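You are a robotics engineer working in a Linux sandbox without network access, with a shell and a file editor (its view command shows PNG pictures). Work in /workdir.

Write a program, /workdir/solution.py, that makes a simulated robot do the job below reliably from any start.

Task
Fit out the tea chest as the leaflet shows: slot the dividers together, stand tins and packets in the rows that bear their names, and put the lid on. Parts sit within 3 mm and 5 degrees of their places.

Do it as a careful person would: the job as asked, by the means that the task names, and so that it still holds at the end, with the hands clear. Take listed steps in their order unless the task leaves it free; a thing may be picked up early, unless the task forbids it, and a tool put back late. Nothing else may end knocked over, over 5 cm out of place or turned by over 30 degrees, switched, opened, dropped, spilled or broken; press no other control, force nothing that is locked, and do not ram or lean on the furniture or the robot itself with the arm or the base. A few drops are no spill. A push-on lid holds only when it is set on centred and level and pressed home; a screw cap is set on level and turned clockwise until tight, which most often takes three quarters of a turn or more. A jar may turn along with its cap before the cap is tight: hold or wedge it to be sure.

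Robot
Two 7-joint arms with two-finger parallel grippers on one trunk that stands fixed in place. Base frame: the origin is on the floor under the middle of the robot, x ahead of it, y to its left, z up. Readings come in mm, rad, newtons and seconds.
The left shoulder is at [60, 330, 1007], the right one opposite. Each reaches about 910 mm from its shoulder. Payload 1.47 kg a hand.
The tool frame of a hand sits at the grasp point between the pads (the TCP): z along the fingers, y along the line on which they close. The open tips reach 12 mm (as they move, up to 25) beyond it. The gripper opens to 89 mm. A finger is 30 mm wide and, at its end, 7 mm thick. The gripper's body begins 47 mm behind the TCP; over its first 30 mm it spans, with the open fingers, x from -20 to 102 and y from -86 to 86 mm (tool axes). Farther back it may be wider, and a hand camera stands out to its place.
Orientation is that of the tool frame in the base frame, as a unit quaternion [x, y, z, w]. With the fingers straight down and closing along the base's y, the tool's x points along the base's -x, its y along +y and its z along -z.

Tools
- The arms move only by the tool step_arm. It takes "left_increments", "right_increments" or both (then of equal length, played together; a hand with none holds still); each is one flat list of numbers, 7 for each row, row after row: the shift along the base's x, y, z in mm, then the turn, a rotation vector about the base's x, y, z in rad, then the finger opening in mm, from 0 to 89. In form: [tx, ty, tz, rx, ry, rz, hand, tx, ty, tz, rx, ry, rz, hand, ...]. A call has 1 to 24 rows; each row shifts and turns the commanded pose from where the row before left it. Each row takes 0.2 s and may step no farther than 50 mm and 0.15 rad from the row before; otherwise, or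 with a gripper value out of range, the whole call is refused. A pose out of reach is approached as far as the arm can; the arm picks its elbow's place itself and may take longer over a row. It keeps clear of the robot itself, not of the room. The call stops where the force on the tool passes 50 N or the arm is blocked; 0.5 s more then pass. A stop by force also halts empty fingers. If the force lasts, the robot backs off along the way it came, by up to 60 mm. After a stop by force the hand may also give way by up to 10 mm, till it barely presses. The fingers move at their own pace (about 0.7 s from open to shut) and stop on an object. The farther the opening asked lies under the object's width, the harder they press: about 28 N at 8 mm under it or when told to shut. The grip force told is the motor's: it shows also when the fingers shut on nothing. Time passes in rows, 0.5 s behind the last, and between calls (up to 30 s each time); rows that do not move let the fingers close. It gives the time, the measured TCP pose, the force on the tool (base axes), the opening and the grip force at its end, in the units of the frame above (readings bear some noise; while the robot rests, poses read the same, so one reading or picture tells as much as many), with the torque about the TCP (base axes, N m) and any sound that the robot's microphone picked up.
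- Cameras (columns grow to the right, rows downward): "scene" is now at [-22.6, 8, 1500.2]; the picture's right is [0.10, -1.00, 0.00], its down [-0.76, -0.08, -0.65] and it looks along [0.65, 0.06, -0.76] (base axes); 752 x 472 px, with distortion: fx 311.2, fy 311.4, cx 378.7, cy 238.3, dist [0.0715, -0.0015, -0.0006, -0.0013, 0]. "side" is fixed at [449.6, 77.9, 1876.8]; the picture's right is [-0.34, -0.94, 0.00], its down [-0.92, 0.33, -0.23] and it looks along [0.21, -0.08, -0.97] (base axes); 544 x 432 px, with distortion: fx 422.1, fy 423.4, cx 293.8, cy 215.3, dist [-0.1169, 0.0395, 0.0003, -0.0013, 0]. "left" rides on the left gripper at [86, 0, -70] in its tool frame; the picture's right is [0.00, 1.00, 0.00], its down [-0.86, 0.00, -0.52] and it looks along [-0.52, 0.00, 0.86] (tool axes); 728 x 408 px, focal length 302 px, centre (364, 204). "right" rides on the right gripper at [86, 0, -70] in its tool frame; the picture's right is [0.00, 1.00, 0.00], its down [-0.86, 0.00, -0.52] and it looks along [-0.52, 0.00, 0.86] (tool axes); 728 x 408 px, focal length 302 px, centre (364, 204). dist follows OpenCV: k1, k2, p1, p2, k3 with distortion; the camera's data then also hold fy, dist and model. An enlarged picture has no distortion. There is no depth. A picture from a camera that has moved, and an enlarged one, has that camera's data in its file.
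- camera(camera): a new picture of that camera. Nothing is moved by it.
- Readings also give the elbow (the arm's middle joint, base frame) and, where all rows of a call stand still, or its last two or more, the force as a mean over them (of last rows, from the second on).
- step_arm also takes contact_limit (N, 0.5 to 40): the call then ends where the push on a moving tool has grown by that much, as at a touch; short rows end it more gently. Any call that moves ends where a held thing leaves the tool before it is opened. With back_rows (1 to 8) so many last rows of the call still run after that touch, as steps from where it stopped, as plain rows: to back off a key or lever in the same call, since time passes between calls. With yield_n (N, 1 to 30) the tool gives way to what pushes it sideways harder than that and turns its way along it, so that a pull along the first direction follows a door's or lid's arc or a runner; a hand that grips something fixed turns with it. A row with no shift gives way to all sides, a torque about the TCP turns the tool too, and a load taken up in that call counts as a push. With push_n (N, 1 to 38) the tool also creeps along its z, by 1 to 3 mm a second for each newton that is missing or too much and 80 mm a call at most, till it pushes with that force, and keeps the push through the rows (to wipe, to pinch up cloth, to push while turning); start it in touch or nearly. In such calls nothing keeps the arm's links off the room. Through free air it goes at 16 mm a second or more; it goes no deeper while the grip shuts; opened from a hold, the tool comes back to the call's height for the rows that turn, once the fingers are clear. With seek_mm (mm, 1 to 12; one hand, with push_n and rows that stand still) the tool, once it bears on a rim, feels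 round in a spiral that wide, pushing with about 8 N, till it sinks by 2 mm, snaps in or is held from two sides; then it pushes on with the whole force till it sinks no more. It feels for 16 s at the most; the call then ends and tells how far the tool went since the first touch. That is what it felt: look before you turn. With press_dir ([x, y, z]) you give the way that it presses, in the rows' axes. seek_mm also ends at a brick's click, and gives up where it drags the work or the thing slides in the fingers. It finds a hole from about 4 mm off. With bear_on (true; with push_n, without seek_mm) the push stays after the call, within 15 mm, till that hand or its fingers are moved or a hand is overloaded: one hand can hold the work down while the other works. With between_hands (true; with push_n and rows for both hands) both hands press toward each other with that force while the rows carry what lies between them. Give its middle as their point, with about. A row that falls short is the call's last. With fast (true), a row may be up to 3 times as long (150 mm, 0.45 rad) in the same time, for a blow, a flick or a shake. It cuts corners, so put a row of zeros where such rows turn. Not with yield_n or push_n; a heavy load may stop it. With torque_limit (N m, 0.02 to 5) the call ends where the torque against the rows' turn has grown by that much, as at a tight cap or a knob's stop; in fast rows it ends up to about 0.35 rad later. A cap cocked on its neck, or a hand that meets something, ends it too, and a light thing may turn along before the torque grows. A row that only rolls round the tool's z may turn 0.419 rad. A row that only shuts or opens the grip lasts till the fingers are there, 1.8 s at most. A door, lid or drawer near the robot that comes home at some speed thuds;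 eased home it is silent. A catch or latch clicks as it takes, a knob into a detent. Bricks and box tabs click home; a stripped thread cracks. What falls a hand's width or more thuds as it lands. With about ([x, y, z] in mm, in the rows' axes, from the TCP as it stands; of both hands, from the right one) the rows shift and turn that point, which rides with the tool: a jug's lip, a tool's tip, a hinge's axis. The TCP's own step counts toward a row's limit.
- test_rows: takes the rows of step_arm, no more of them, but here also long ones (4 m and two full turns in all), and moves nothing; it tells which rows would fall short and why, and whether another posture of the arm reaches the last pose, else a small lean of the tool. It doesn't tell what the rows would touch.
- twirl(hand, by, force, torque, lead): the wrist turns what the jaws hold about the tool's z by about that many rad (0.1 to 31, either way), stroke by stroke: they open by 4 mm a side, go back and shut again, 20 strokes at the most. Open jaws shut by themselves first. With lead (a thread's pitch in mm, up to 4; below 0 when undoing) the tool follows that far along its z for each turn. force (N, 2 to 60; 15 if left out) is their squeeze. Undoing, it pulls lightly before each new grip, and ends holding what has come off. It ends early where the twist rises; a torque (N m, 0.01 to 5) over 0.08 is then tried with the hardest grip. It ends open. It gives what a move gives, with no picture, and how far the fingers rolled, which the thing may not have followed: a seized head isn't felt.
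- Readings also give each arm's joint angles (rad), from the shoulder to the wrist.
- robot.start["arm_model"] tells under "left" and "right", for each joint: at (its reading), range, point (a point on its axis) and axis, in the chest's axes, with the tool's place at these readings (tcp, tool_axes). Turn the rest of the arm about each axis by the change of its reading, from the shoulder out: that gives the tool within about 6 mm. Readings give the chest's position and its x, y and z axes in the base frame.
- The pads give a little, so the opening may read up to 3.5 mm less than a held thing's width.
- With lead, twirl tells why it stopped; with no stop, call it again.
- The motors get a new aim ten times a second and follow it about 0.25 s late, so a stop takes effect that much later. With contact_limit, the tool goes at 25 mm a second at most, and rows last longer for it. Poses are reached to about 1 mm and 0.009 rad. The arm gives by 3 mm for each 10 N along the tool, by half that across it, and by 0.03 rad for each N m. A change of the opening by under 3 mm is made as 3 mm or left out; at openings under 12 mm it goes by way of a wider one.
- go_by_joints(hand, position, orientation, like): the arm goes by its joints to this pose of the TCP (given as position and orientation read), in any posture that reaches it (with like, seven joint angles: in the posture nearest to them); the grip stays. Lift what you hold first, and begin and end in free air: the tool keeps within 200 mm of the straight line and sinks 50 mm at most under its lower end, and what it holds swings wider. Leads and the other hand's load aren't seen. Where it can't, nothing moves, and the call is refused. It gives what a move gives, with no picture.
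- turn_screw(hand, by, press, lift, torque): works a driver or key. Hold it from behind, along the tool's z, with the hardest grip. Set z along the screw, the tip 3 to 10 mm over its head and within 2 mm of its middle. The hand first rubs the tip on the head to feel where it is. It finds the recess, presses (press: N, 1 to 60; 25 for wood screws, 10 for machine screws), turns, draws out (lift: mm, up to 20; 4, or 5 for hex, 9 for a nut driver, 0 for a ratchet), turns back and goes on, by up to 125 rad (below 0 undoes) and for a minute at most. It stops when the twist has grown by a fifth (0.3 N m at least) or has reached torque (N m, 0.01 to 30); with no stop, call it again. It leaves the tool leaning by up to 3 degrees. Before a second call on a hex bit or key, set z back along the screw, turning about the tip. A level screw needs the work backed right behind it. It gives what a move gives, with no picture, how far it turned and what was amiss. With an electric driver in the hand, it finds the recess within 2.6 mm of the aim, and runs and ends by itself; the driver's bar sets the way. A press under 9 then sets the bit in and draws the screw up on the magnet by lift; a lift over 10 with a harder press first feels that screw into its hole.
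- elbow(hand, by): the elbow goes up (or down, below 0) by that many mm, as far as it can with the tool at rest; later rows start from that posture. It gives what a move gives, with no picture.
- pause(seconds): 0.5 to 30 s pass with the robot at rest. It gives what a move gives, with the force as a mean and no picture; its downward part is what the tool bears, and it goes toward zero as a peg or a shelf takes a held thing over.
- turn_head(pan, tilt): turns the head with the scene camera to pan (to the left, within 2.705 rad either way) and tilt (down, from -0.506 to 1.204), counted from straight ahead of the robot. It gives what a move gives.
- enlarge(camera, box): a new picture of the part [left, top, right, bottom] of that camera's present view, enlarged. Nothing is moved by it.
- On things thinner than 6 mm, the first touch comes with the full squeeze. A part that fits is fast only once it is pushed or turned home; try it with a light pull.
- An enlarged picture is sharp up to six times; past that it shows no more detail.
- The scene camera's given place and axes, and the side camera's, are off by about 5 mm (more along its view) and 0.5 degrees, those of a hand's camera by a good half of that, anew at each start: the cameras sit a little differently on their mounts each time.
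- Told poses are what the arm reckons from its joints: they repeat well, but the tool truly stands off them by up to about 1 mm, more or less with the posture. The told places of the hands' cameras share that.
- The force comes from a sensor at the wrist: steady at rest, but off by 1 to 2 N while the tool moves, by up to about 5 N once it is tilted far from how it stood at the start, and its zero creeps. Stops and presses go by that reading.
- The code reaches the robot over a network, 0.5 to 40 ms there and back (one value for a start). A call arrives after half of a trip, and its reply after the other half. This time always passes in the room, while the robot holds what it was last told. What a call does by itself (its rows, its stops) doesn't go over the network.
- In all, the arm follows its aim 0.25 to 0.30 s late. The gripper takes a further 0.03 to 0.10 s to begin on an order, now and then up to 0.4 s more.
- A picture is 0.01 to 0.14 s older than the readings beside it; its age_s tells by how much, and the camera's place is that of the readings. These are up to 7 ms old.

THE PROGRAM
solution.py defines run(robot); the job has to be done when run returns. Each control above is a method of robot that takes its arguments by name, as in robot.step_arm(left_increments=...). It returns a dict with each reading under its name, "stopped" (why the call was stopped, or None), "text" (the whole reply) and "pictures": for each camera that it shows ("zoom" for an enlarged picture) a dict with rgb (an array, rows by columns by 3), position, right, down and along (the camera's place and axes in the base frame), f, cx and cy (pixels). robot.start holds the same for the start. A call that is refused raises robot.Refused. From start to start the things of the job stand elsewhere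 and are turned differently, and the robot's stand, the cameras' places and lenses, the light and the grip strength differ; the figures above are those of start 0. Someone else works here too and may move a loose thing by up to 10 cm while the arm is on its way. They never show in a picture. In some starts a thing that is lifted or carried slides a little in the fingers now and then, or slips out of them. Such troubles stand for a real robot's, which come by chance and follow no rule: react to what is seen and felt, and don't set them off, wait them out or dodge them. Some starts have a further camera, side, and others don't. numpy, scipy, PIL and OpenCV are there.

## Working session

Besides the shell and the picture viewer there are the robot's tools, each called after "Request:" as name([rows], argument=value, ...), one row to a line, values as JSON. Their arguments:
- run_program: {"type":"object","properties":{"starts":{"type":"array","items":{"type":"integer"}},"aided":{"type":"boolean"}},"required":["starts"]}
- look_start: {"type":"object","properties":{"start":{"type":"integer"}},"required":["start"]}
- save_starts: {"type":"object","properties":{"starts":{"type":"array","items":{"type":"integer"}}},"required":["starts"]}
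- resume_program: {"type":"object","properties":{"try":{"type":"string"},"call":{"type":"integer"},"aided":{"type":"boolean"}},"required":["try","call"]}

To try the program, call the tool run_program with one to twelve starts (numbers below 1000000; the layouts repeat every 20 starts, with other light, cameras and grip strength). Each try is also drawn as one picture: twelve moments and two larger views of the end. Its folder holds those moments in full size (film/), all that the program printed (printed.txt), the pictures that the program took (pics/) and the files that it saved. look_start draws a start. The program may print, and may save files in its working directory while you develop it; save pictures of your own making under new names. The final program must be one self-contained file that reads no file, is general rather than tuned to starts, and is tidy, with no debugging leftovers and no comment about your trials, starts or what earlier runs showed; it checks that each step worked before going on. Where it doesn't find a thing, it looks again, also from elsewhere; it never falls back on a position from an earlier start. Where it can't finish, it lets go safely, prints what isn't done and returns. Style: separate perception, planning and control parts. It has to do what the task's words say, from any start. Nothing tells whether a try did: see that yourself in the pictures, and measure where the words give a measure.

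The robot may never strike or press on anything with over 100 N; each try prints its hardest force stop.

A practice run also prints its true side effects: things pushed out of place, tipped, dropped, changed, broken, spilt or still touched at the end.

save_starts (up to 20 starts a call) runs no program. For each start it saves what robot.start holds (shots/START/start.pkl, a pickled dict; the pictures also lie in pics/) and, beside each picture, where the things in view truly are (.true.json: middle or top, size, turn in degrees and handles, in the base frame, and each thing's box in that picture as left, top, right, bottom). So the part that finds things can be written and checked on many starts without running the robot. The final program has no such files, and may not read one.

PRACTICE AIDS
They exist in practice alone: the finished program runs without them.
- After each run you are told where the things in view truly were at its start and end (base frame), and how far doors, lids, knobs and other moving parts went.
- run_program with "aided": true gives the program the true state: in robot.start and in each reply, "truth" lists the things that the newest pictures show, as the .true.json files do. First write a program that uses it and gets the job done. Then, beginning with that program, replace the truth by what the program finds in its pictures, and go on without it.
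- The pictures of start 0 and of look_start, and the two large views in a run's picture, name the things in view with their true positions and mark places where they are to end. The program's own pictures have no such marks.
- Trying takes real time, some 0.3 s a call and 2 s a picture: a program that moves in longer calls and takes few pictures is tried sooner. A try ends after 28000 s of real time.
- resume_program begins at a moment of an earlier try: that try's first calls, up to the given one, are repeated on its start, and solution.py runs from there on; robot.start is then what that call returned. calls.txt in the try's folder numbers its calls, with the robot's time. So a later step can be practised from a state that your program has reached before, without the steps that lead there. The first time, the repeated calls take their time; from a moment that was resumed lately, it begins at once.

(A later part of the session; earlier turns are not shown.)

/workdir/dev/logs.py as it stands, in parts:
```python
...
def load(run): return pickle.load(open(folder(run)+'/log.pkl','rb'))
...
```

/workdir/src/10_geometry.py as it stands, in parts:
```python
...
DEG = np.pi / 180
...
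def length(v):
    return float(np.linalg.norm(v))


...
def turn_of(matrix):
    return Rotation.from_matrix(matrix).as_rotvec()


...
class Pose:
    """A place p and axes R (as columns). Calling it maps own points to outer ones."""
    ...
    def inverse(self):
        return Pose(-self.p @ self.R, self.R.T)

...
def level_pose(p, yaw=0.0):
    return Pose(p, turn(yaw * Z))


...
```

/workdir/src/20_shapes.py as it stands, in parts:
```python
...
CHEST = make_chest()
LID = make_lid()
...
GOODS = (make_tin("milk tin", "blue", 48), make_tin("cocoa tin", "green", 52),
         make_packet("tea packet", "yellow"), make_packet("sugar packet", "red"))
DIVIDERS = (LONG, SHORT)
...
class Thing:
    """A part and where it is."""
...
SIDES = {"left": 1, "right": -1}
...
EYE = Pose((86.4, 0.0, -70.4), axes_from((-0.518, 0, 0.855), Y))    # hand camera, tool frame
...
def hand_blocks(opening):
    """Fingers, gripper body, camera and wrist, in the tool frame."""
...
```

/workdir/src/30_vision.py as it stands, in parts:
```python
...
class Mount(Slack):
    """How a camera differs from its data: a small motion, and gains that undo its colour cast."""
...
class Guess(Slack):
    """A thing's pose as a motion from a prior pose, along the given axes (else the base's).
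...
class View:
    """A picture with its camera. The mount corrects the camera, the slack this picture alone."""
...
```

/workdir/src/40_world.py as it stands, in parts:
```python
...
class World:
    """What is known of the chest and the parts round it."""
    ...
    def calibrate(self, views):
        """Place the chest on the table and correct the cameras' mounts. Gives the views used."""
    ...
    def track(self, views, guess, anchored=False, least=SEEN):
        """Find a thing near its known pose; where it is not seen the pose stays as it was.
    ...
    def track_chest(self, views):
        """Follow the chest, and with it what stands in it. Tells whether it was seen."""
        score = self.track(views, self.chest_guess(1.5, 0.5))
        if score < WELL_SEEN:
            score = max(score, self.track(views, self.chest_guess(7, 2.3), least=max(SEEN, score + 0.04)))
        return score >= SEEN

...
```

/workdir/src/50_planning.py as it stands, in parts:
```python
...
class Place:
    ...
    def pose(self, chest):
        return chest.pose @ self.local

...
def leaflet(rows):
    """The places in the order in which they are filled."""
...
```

```bash
cd /workdir; cat dev/t31.py; cat dev/mont.py; for r in runs/041_start21*; do echo $r $(ls $r/pics/*.png | wc -l) $(ls $r/pics/*.png | sort -t/ -k4 -n | tail -14 | xargs -n1 basename | tr '\n' ' '); done
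```

```text
# measure goods against the chest in pictures of a run without log: RUN pic...
exec(open('/workdir/dev/t1.py').read())
import json,os
np.set_printoptions(precision=1)
run=sys.argv[1]; mounts={"scene": Mount((5, 5, 10), 0.6), **{side: Mount((3, 3, 6), 0.35) for side in SIDES}}
files=sorted(glob.glob(f'/workdir/runs/{run}/pics/*.png'))
def getv(f,op=55):
    d=json.load(open(f[:-4]+'.json')); d['rgb']=cv2.imread(f)[:,:,::-1]; cam=f[:-4].split('_')[-1]; cam='scene' if cam=='zoom' else cam
    return View(d,mounts[cam],[(Pose(d['position'],np.column_stack([d['right'],d['down'],d['along']]))@EYE.inverse(),hand_blocks(op))] if cam!='scene' else [])
hand=[f for f in files if not os.path.basename(f).startswith('000') and ('left.png' in f or 'right.png' in f)][:4]
z=[f for f in files if 'zoom' in f and f<hand[0]][-1]
W=World(Thing(CHEST,level_pose((669,40,728)))); used=W.calibrate([getv(z)]+[getv(f,o) for f,o in zip(hand,(88,0,88,88))])
print(len(used),W.chest.pose.p,{k:np.r_[m.value[:3],m.value[3:]/DEG].round(2).tolist() for k,m in mounts.items()})
C=W.chest.pose
for n in sys.argv[2:]:
    v=getv(glob.glob(f'/workdir/runs/{run}/pics/{int(n):03d}_*.png')[0])
    W=World(Thing(CHEST,C)); pl=leaflet(GOODS)[:17]
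    for p in pl: t=Thing(p.shape,p.pose(W.chest)); t.seated=p.shape in DIVIDERS; W.things.append(t)
    ok=W.track_chest([v]); out=[f'{ok} {W.chest.pose.p}']
    for p,t in list(zip(pl,W.things[1:]))[11:]:
        if W.shows([v],t)<.2: continue
        sc=W.track([v],W.resting_guess(t,1.5,1.5),anchored=True)
        if sc>.5: out.append(f'{t.shape.name[:3]}{p.local.p[0]:+.0f} {sc:.2f} {(W.chest.pose.local(t.pose.p)-p.local.p)[:2]}')
    print(n,' | '.join(out),flush=True)
import sys,glob,cv2,numpy as np
run,cols=sys.argv[1],int(sys.argv[2]); ims=[]
for n in sys.argv[3:]:
    f=glob.glob(f'/workdir/runs/{run}/pics/{int(n):03d}_*.png')[0]; im=cv2.resize(cv2.imread(f),(546,306)); cv2.putText(im,n,(5,22),0,.8,(0,255,255),2); ims.append(im)
while len(ims)%cols: ims.append(0*ims[0])
cv2.imwrite('/workdir/v/a.png',np.vstack([np.hstack(ims[i:i+cols]) for i in range(0,len(ims),cols)]))
runs/041_start210 109 533_right.png 536_zoom.png 537_zoom.png 538_zoom.png 541_left.png 549_left.png 550_zoom.png 551_zoom.png 553_left.png 554_zoom.png 555_zoom.png 573_left.png 574_zoom.png 575_zoom.png
runs/041_start211 128 569_right.png 572_zoom.png 573_zoom.png 574_zoom.png 576_left.png 584_left.png 585_zoom.png 587_zoom.png 589_left.png 590_zoom.png 591_zoom.png 608_left.png 609_zoom.png 610_zoom.png
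runs/041_start212 98 506_right.png 509_zoom.png 510_zoom.png 511_zoom.png 514_left.png 522_left.png 523_zoom.png 524_zoom.png 526_left.png 527_zoom.png 528_zoom.png 548_left.png 549_zoom.png 550_zoom.png
runs/041_start213 98 492_right.png 495_zoom.png 496_zoom.png 497_zoom.png 500_left.png 508_left.png 509_zoom.png 510_zoom.png 512_left.png 513_zoom.png 514_zoom.png 533_left.png 534_zoom.png 535_zoom.png
runs/041_start214 98 497_right.png 500_zoom.png 501_zoom.png 502_zoom.png 505_left.png 512_left.png 513_zoom.png 514_zoom.png 516_left.png 517_zoom.png 518_zoom.png 537_left.png 538_zoom.png 539_zoom.png
runs/041_start215 98 514_right.png 517_zoom.png 518_zoom.png 519_zoom.png 522_left.png 530_left.png 531_zoom.png 532_zoom.png 534_left.png 535_zoom.png 536_zoom.png 554_left.png 555_zoom.png 556_zoom.png
runs/041_start216 98 496_right.png 499_zoom.png 500_zoom.png 501_zoom.png 503_left.png 512_left.png 513_zoom.png 514_zoom.png 516_left.png 517_zoom.png 518_zoom.png 539_left.png 540_zoom.png 541_zoom.png
runs/041_start217 98 506_right.png 509_zoom.png 510_zoom.png 511_zoom.png 513_left.png 522_left.png 523_zoom.png 524_zoom.png 526_left.png 527_zoom.png 528_zoom.png 545_left.png 546_zoom.png 547_zoom.png
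runs/041_start218 98 490_right.png 493_zoom.png 494_zoom.png 495_zoom.png 497_left.png 506_left.png 507_zoom.png 508_zoom.png 510_left.png 511_zoom.png 512_zoom.png 529_left.png 530_zoom.png 531_zoom.png
runs/041_start219 101 528_right.png 531_zoom.png 532_zoom.png 533_zoom.png 535_left.png 542_left.png 543_zoom.png 544_zoom.png 547_left.png 548_zoom.png 549_zoom.png 565_left.png 566_zoom.png 567_zoom.png
```

View /workdir/runs/041_start211/film.png

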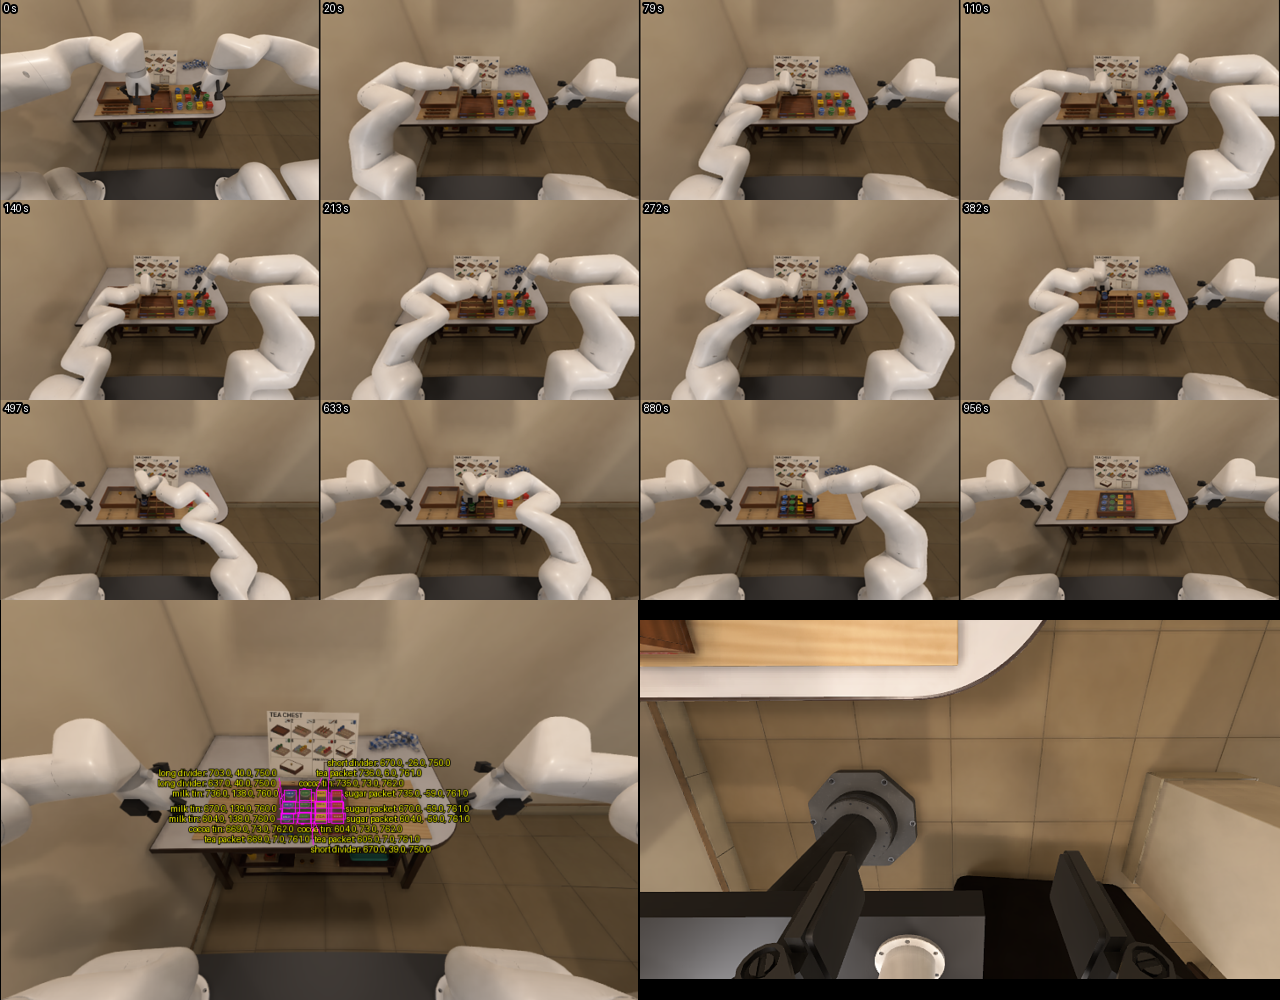

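```bash
cd /workdir && cat > dev/t42.py <<'EOF'
import glob,cv2,numpy as np,sys
for name,k in (('a',-11),('b',-1),('c',-2)):
    ims=[]
    for r in sorted(glob.glob(f'/workdir/runs/{sys.argv[1]}_start*')):
        f=sorted(glob.glob(r+'/pics/*.png'))[k]; im=cv2.imread(f); s=min(480/im.shape[1],360/im.shape[0]); im=cv2.resize(im,None,fx=s,fy=s,interpolation=cv2.INTER_AREA)
        o=np.zeros((360,480,3),np.uint8); o[:im.shape[0],:im.shape[1]]=im; cv2.putText(o,r[-3:],(5,22),0,.8,(0,255,255),2); ims.append(o)
    while len(ims)%4: ims.append(0*ims[0])
    cv2.imwrite(f'/workdir/v/{name}.png',np.vstack([np.hstack(ims[i:i+4]) for i in range(0,len(ims),4)]))
EOF
python3 dev/t42.py 041
```

```text
(no output)
```

View /workdir/v/a.png

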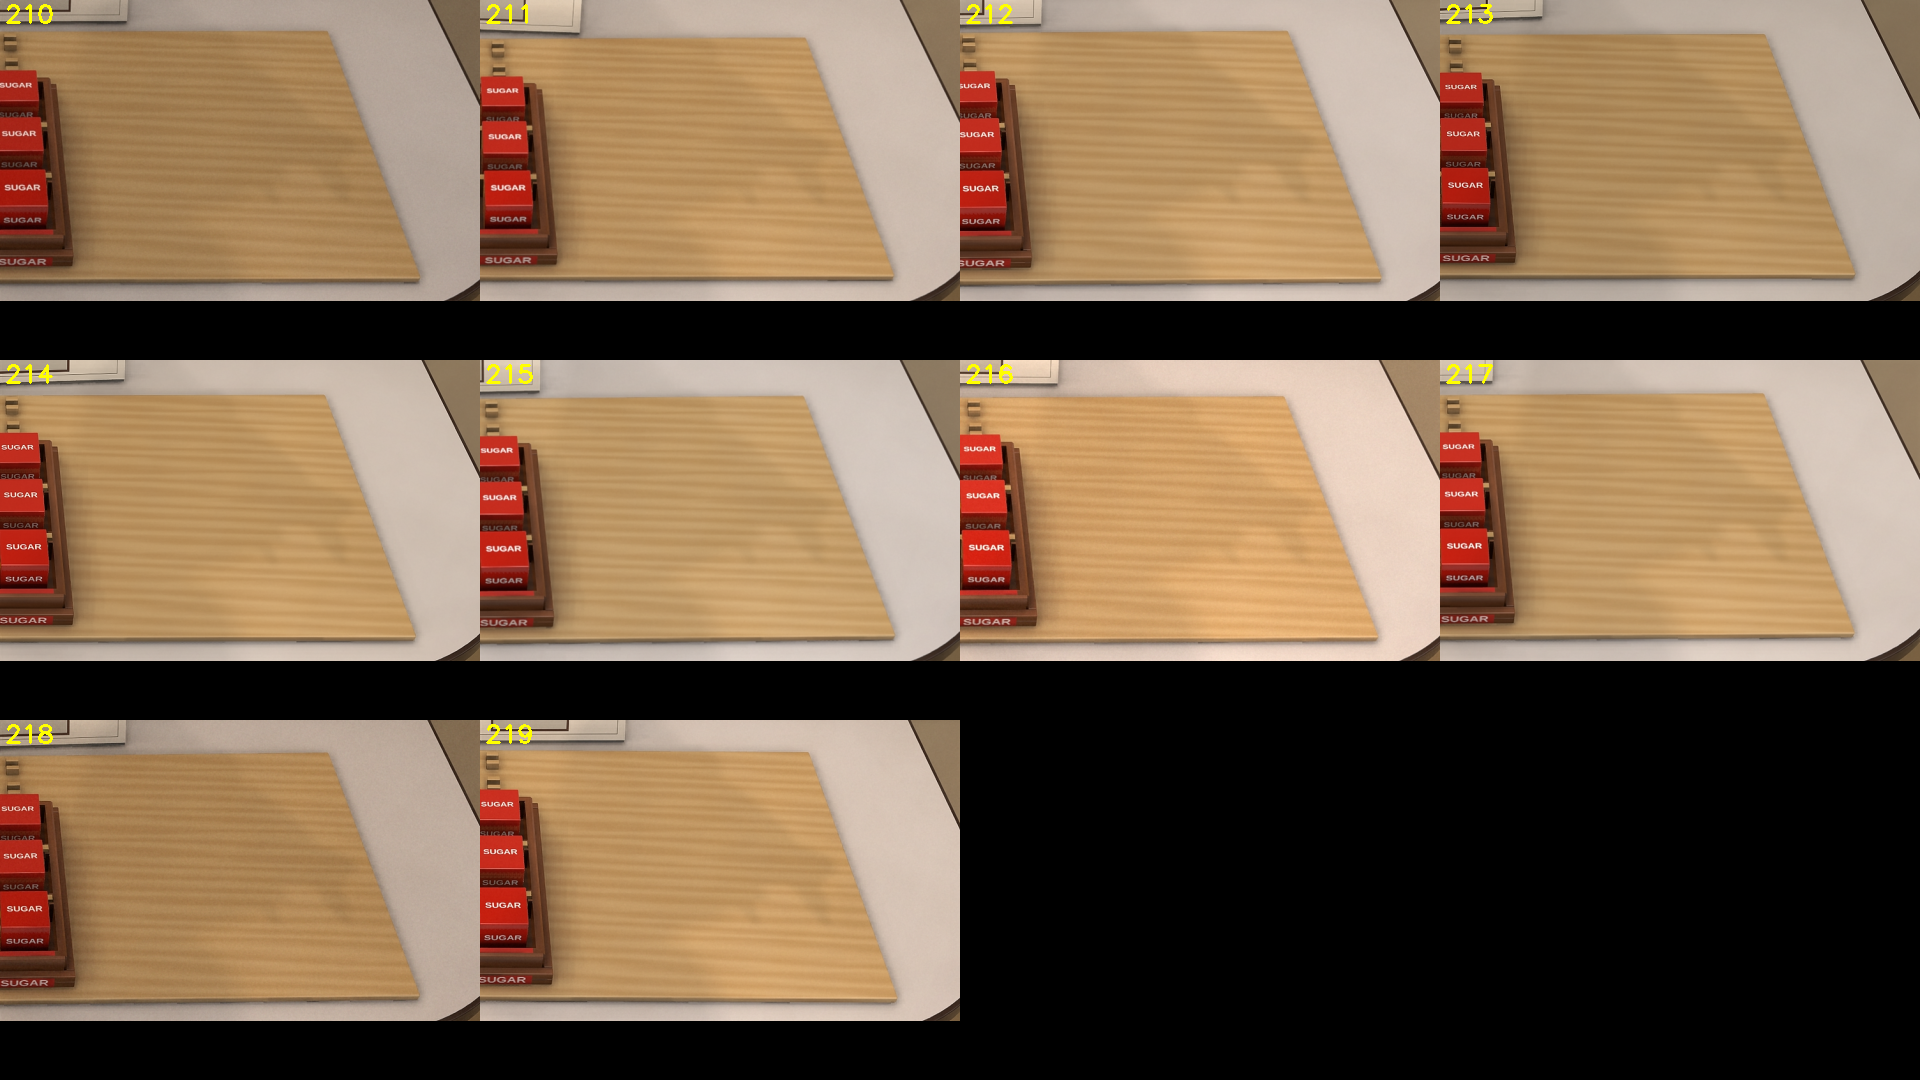

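View /workdir/v/b.png

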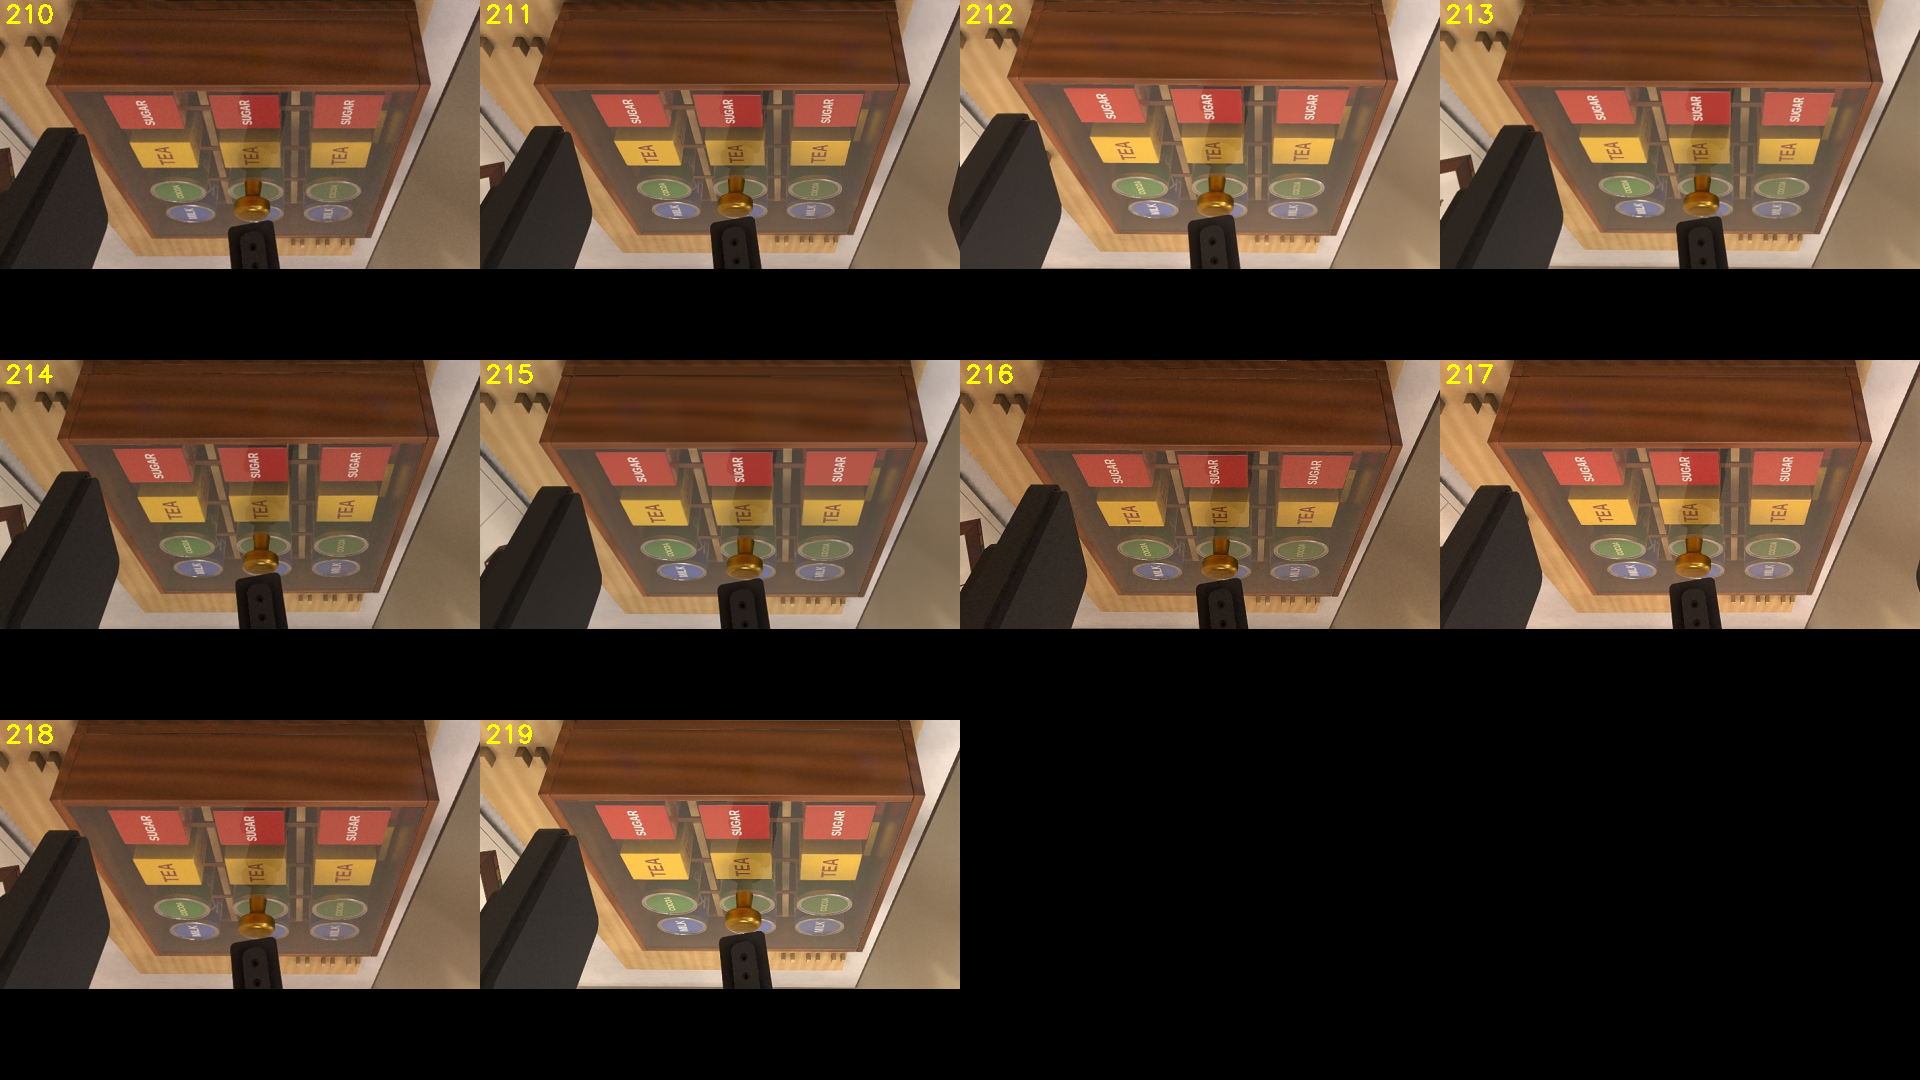

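View /workdir/v/c.png

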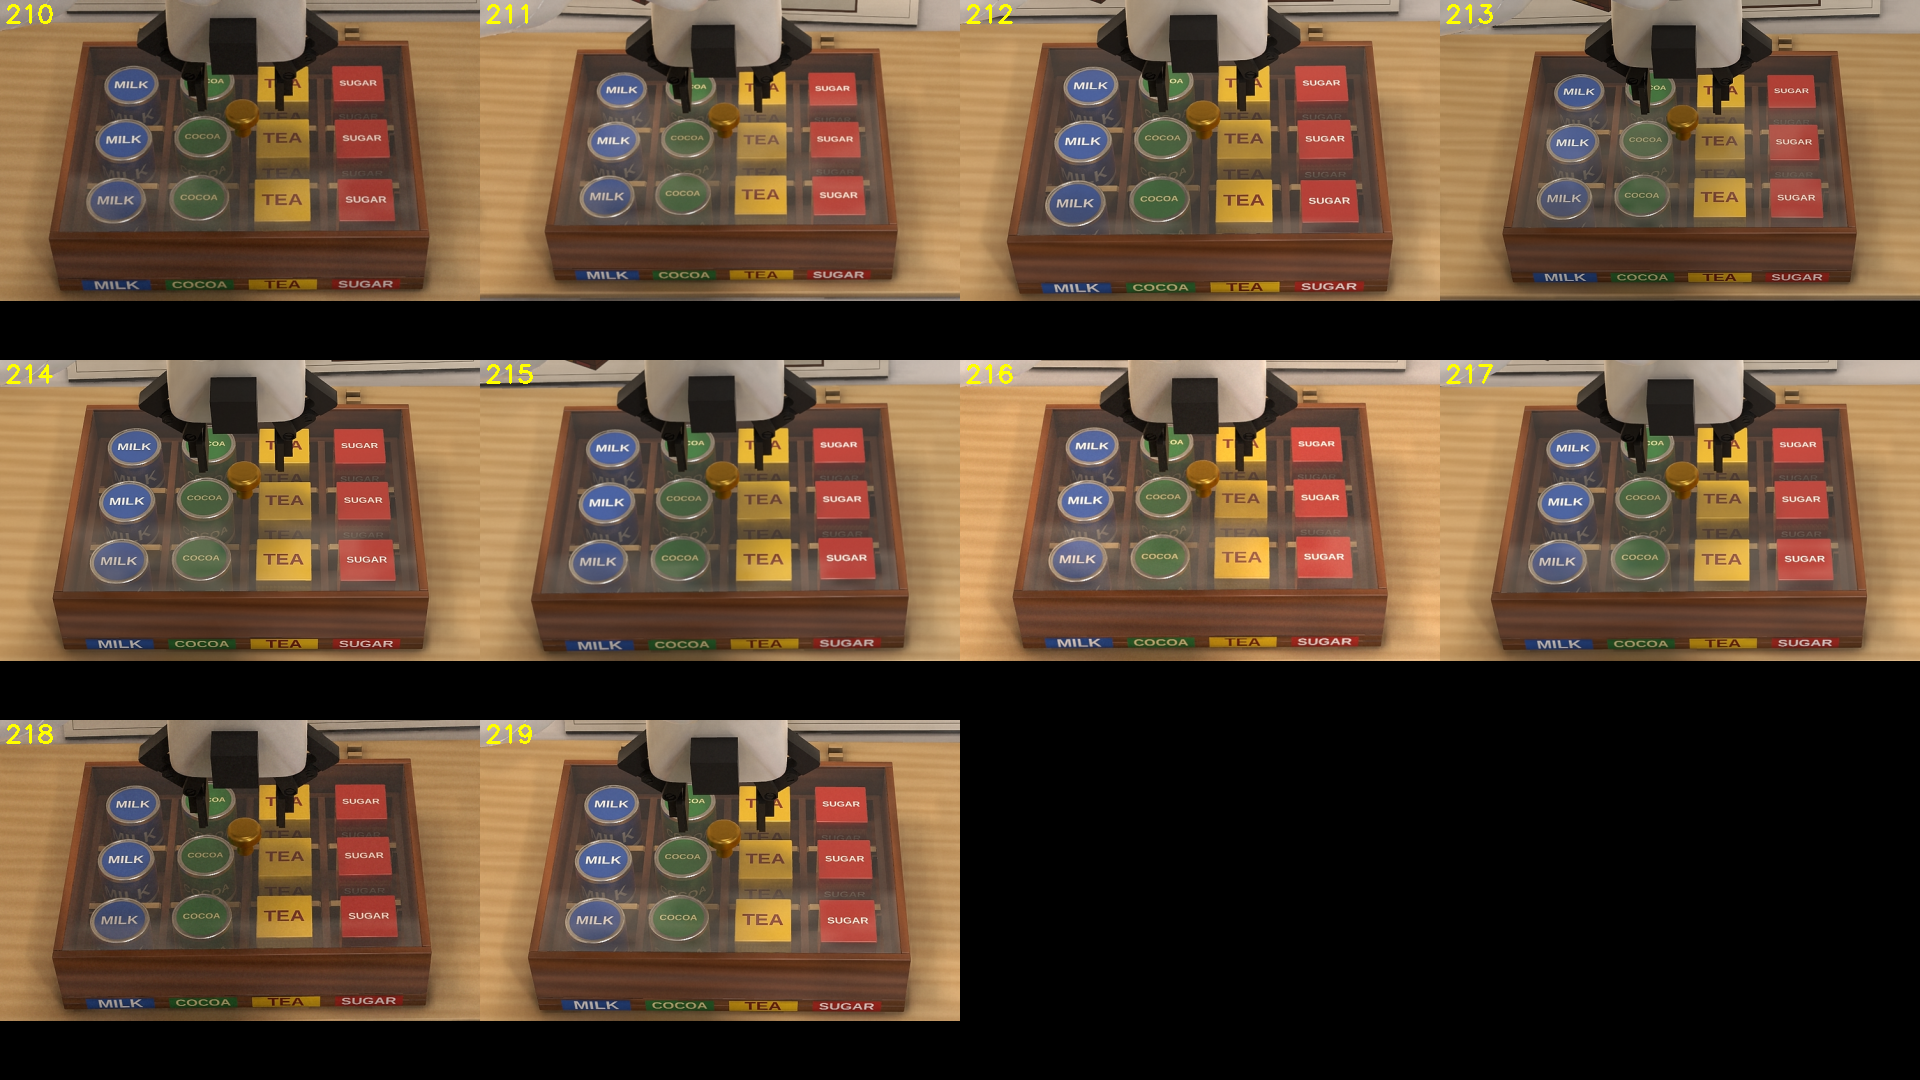

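```bash
cd /workdir && grep -n "def check_lid" -A22 src/65_lookout*; grep -n "def check_placed" -A22 src/65_lookout*; grep -n "def track\b" -A30 src/40_world* | head -60; grep -n "def resting_guess" -A12 src/40_world*; grep -n "class Guess" -A28 src/*.py | head -50; cat runs/041_start210/pics/575_zoom.json
```

```text
153:    def check_lid(self, arm, lid, helper):
154-        """The lid hides the chest, but it sinks to the ledge only where the chest is under it."""
155-        views = [self.rig.view(arm.side), *(self.rig.zoom(camera, lid.corners) for camera in ("scene", helper.side))]
156-        for view in views[1:]:
157-            view.slack.sigma = Slack(1.2, 0.08).sigma
158-        seat = lid.pose
159-        if self.world.track(views, Guess(lid, 2, 0.7)) < SEEN:
160-            raise Trouble("the lid is not where it was let go")
161-        if self.world.level(lid):
162-            lid.pose, lid.seated = seat, True
146:    def check_placed(self, arm, thing, helper=None):
147-        views = self.views_of_work(arm, thing, helper)
148-        if self.world.track(views, self.world.resting_guess(thing, 1.5, 1.5), anchored=True) < SEEN:
149-            raise Trouble(f"the {thing.shape.name} is not where it was let go")
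150-        if thing.shape.is_round:
151-            thing.pose = thing.pose.turned((word_turn(views[0], thing) or 0) * thing.pose.z)
152-
153-    def check_lid(self, arm, lid, helper):
154-        """The lid hides the chest, but it sinks to the ledge only where the chest is under it."""
155-        views = [self.rig.view(arm.side), *(self.rig.zoom(camera, lid.corners) for camera in ("scene", helper.side))]
156-        for view in views[1:]:
157-            view.slack.sigma = Slack(1.2, 0.08).sigma
158-        seat = lid.pose
159-        if self.world.track(views, Guess(lid, 2, 0.7)) < SEEN:
160-            raise Trouble("the lid is not where it was let go")
161-        if self.world.level(lid):
162-            lid.pose, lid.seated = seat, True
351:    def track(self, views, guess, anchored=False, least=SEEN):
352-        """Find a thing near its known pose; where it is not seen the pose stays as it was.
353-
354-        Anchored, the chest is fitted along with it, so the two agree closely.
355-        """
356-        thing = guess.thing
357-        scorer = Scorer(views, thing.shape, self.besides(thing))
358-        parts = {part: Scorer(views, part.shape, self.besides(part)) for part in guess.riders if part.seated}
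359-        guesses = [guess, self.chest_guess(1, 0.2, thing)] if anchored else [guess]
360-        unknowns = guesses + [view.slack for view in views]
361-        things = self.things + [thing] * (thing not in self.things)
362-        before = [unknown.value for unknown in unknowns]
363-        best, best_score = before, 0.0
364-        for searching in (False, True):
365-            if searching:
366-                search(scorer, guess, draws=600 if thing.shape in GOODS else 1500)
367-            fit(views, guesses, things)
368-            if thing.shape in DIVIDERS and slide_along(scorer, guess):
369-                fit(views, guesses, things)
370-            score = scorer.of(thing.pose, sum(own.counts(part.pose) for part, own in parts.items()))
371-            if score > best_score + 0.02:
372-                best, best_score = [unknown.value for unknown in unknowns], score
373-            for unknown, value in zip(unknowns, before):
374-                unknown.set(value)
375-        for unknown, value in zip(unknowns, best if best_score >= least else before):
376-            unknown.set(value)
377-        if thing.shape in DIVIDERS and not thing.held:
378-            self.lay_flat(thing)
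379-        return best_score
380-
381-    def move_chest(self, pose):
329:    def resting_guess(self, thing, shift, turning):
330-        """A guess for a thing that is not held: level things only slide and turn."""
331-        if thing.shape in DIVIDERS and self.in_chest(thing) and thing.pose.z[2] > 0.98:
332-            return Guess(thing, (0.4, 0.6, shift), (2, turning, 0.3), thing.pose.R)
333-        if not self.level(thing):
334-            return self.free_guess(thing, shift, turning)
335-        if thing.shape is LID and self.in_chest(thing):
336-            return Guess(thing, shift, 0.7)
337-        return Guess(thing, (shift, shift, 0.3), (0, 0, 0 if thing.shape.is_round else turning))
338-
339-    @staticmethod
340-    def free_guess(thing, shift, turning):
341-        own = (10 if thing.shape in DIVIDERS else turning, turning, 0 if thing.shape.is_round else turning)
src/30_vision.py:50:class Guess(Slack):
src/30_vision.py-51-    """A thing's pose as a motion from a prior pose, along the given axes (else the base's).
src/30_vision.py-52-
src/30_vision.py-53-    Riders are things that move along with it.
src/30_vision.py-54-    """
src/30_vision.py-55-
src/30_vision.py-56-    def __init__(self, thing, shift, turning, axes=None, about=None, riders=()):
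src/30_vision.py-57-        super().__init__(shift, turning)
src/30_vision.py-58-        self.thing, self.prior = thing, thing.pose
src/30_vision.py-59-        self.axes = np.eye(3) if axes is None else axes
src/30_vision.py-60-        self.about = thing.pose.p if about is None else about
src/30_vision.py-61-        self.riders = {rider: thing.pose.inverse() @ rider.pose for rider in riders}
src/30_vision.py-62-
src/30_vision.py-63-    def poses(self, values):
src/30_vision.py-64-        R = turn(values[:, 3:] @ self.axes.T)
src/30_vision.py-65-        p = self.about + R @ (self.prior.p - self.about) + values[:, :3] @ self.axes.T
src/30_vision.py-66-        return p, R @ self.prior.R
src/30_vision.py-67-
src/30_vision.py-68-    def set(self, value):
src/30_vision.py-69-        self.value = value
src/30_vision.py-70-        p, R = self.poses(value[None])
src/30_vision.py-71-        self.thing.pose = Pose(p[0], R[0])
src/30_vision.py-72-        for rider, local in self.riders.items():
src/30_vision.py-73-            rider.pose = self.thing.pose @ local
src/30_vision.py-74-
src/30_vision.py-75-
src/30_vision.py-76-class View:
src/30_vision.py-77-    """A picture with its camera. The mount corrects the camera, the slack this picture alone."""
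src/30_vision.py-78-
{"position": [641.1, -355.4, 953.6], "right": [-1.0, -0.0061, 0.0037], "down": [-0.001, 0.6293, 0.7771], "along": [-0.0071, 0.7771, -0.6293], "f": 774.6, "cx": 451.2, "cy": 35.9, "age_s": 0.026}
```

```bash
cd /workdir && cat > dev/t43.py <<'EOF'
# lid and third short divider against the chest, from a run's own pictures
exec(open('/workdir/dev/t1.py').read())
import json,os
np.set_printoptions(precision=1)
run=sys.argv[1]; mounts={"scene": Mount((5, 5, 10), 0.6), **{side: Mount((3, 3, 6), 0.35) for side in SIDES}}
files=sorted(glob.glob(f'/workdir/runs/{run}/pics/*.png'))
def getv(f,op=55,cam=None):
    d=json.load(open(f[:-4]+'.json')); d['rgb']=cv2.imread(f)[:,:,::-1]; cam=cam or f[:-4].split('_')[-1]; cam='scene' if cam=='zoom' else cam
    return View(d,mounts[cam],[(Pose(d['position'],np.column_stack([d['right'],d['down'],d['along']]))@EYE.inverse(),hand_blocks(op))] if cam!='scene' else [])
hand=[f for f in files if not os.path.basename(f).startswith('000') and ('left.png' in f or 'right.png' in f)][:4]
z=[f for f in files if 'zoom' in f and f<hand[0]][-1]
W=World(Thing(CHEST,level_pose((669,40,728)))); used=W.calibrate([getv(z)]+[getv(f,o) for f,o in zip(hand,(88,0,88,88))])
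C=W.chest.pose
W=World(Thing(CHEST,C)); pl=leaflet(GOODS)
for p in pl[:17]: t=Thing(p.shape,p.pose(W.chest)); t.seated=p.shape in DIVIDERS; W.things.append(t)
out=[run[-3:]]
vs=[getv(f) for f in files[-13:-10]]
W.track_chest(vs); t=W.things[5]; t.seated=False
sc=W.track(vs,Guess(t,1.5,1.5),anchored=True); d=pl[4].pose(W.chest).inverse()@t.pose
out.append(f'divider score {sc:.2f} off {d.p} deg {length(turn_of(d.R))/DEG:.1f}')
lid=Thing(LID,pl[-1].pose(W.chest)); W.things.append(lid)
vs=[getv(files[-3],54),getv(files[-2]),getv(files[-1],88,'right')]
sc=W.track(vs,Guess(lid,3,2)); d=pl[-1].pose(W.chest).inverse()@lid.pose
out.append(f'lid score {sc:.2f} off {d.p} deg {length(turn_of(d.R))/DEG:.1f}')
print(' | '.join(out))
EOF
for i in 0 1 2 3 4 5 6 7 8 9; do (python3 dev/t43.py 041_start21$i 2>&1 | tail -1) & done; wait
```

```text
218 | divider score 0.72 off [-0.   0.   0.1] deg 0.2 | lid score 0.74 off [0.6 0.1 1.2] deg 0.1
219 | divider score 0.72 off [-0.4  0.2 -0. ] deg 1.3 | lid score 0.79 off [-0.3  0.   1.2] deg 0.1
212 | divider score 0.68 off [0.  0.4 0.3] deg 0.4 | lid score 0.66 off [-0.6  0.1  1.1] deg 0.6
216 | divider score 0.68 off [ 1.2 -0.3  1.2] deg 1.3 | lid score 0.68 off [-0.  -0.3  0.8] deg 0.4
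214 | divider score 0.71 off [0.  0.1 0.2] deg 0.3 | lid score 0.74 off [-0.3  0.5  1. ] deg 0.1
210 | divider score 0.68 off [ 0.4 -0.4  0.3] deg 0.3 | lid score 0.75 off [0.7 0.1 0.8] deg 0.1
211 | divider score 0.72 off [-0.4 -0.1 -0.2] deg 1.2 | lid score 0.78 off [ 1.1 -0.3  0.2] deg 0.1
215 | divider score 0.67 off [ 0.9 -0.1  1.1] deg 1.4 | lid score 0.78 off [-0.5  0.3  0.7] deg 0.3
217 | divider score 0.71 off [ 1.1 -0.6  1. ] deg 1.5 | lid score 0.74 off [-1.2  0.1  1.5] deg 0.1
213 | divider score 0.71 off [ 1.3 -1.   1.1] deg 1.2 | lid score 0.69 off [ 0.5 -0.3  0.9] deg 0.1
```

```bash
cd /workdir && cmp solution.py runs/041_start219/solution.py && echo "solution.py is the tested file"; grep -n "^import\|^from" solution.py; grep -c "print(" solution.py
```

```text
solution.py is the tested file
6:import contextlib
7:import copy
8:import functools
9:import itertools
11:import cv2
12:import numpy as np
13:from scipy.spatial.transform import Rotation
4
```

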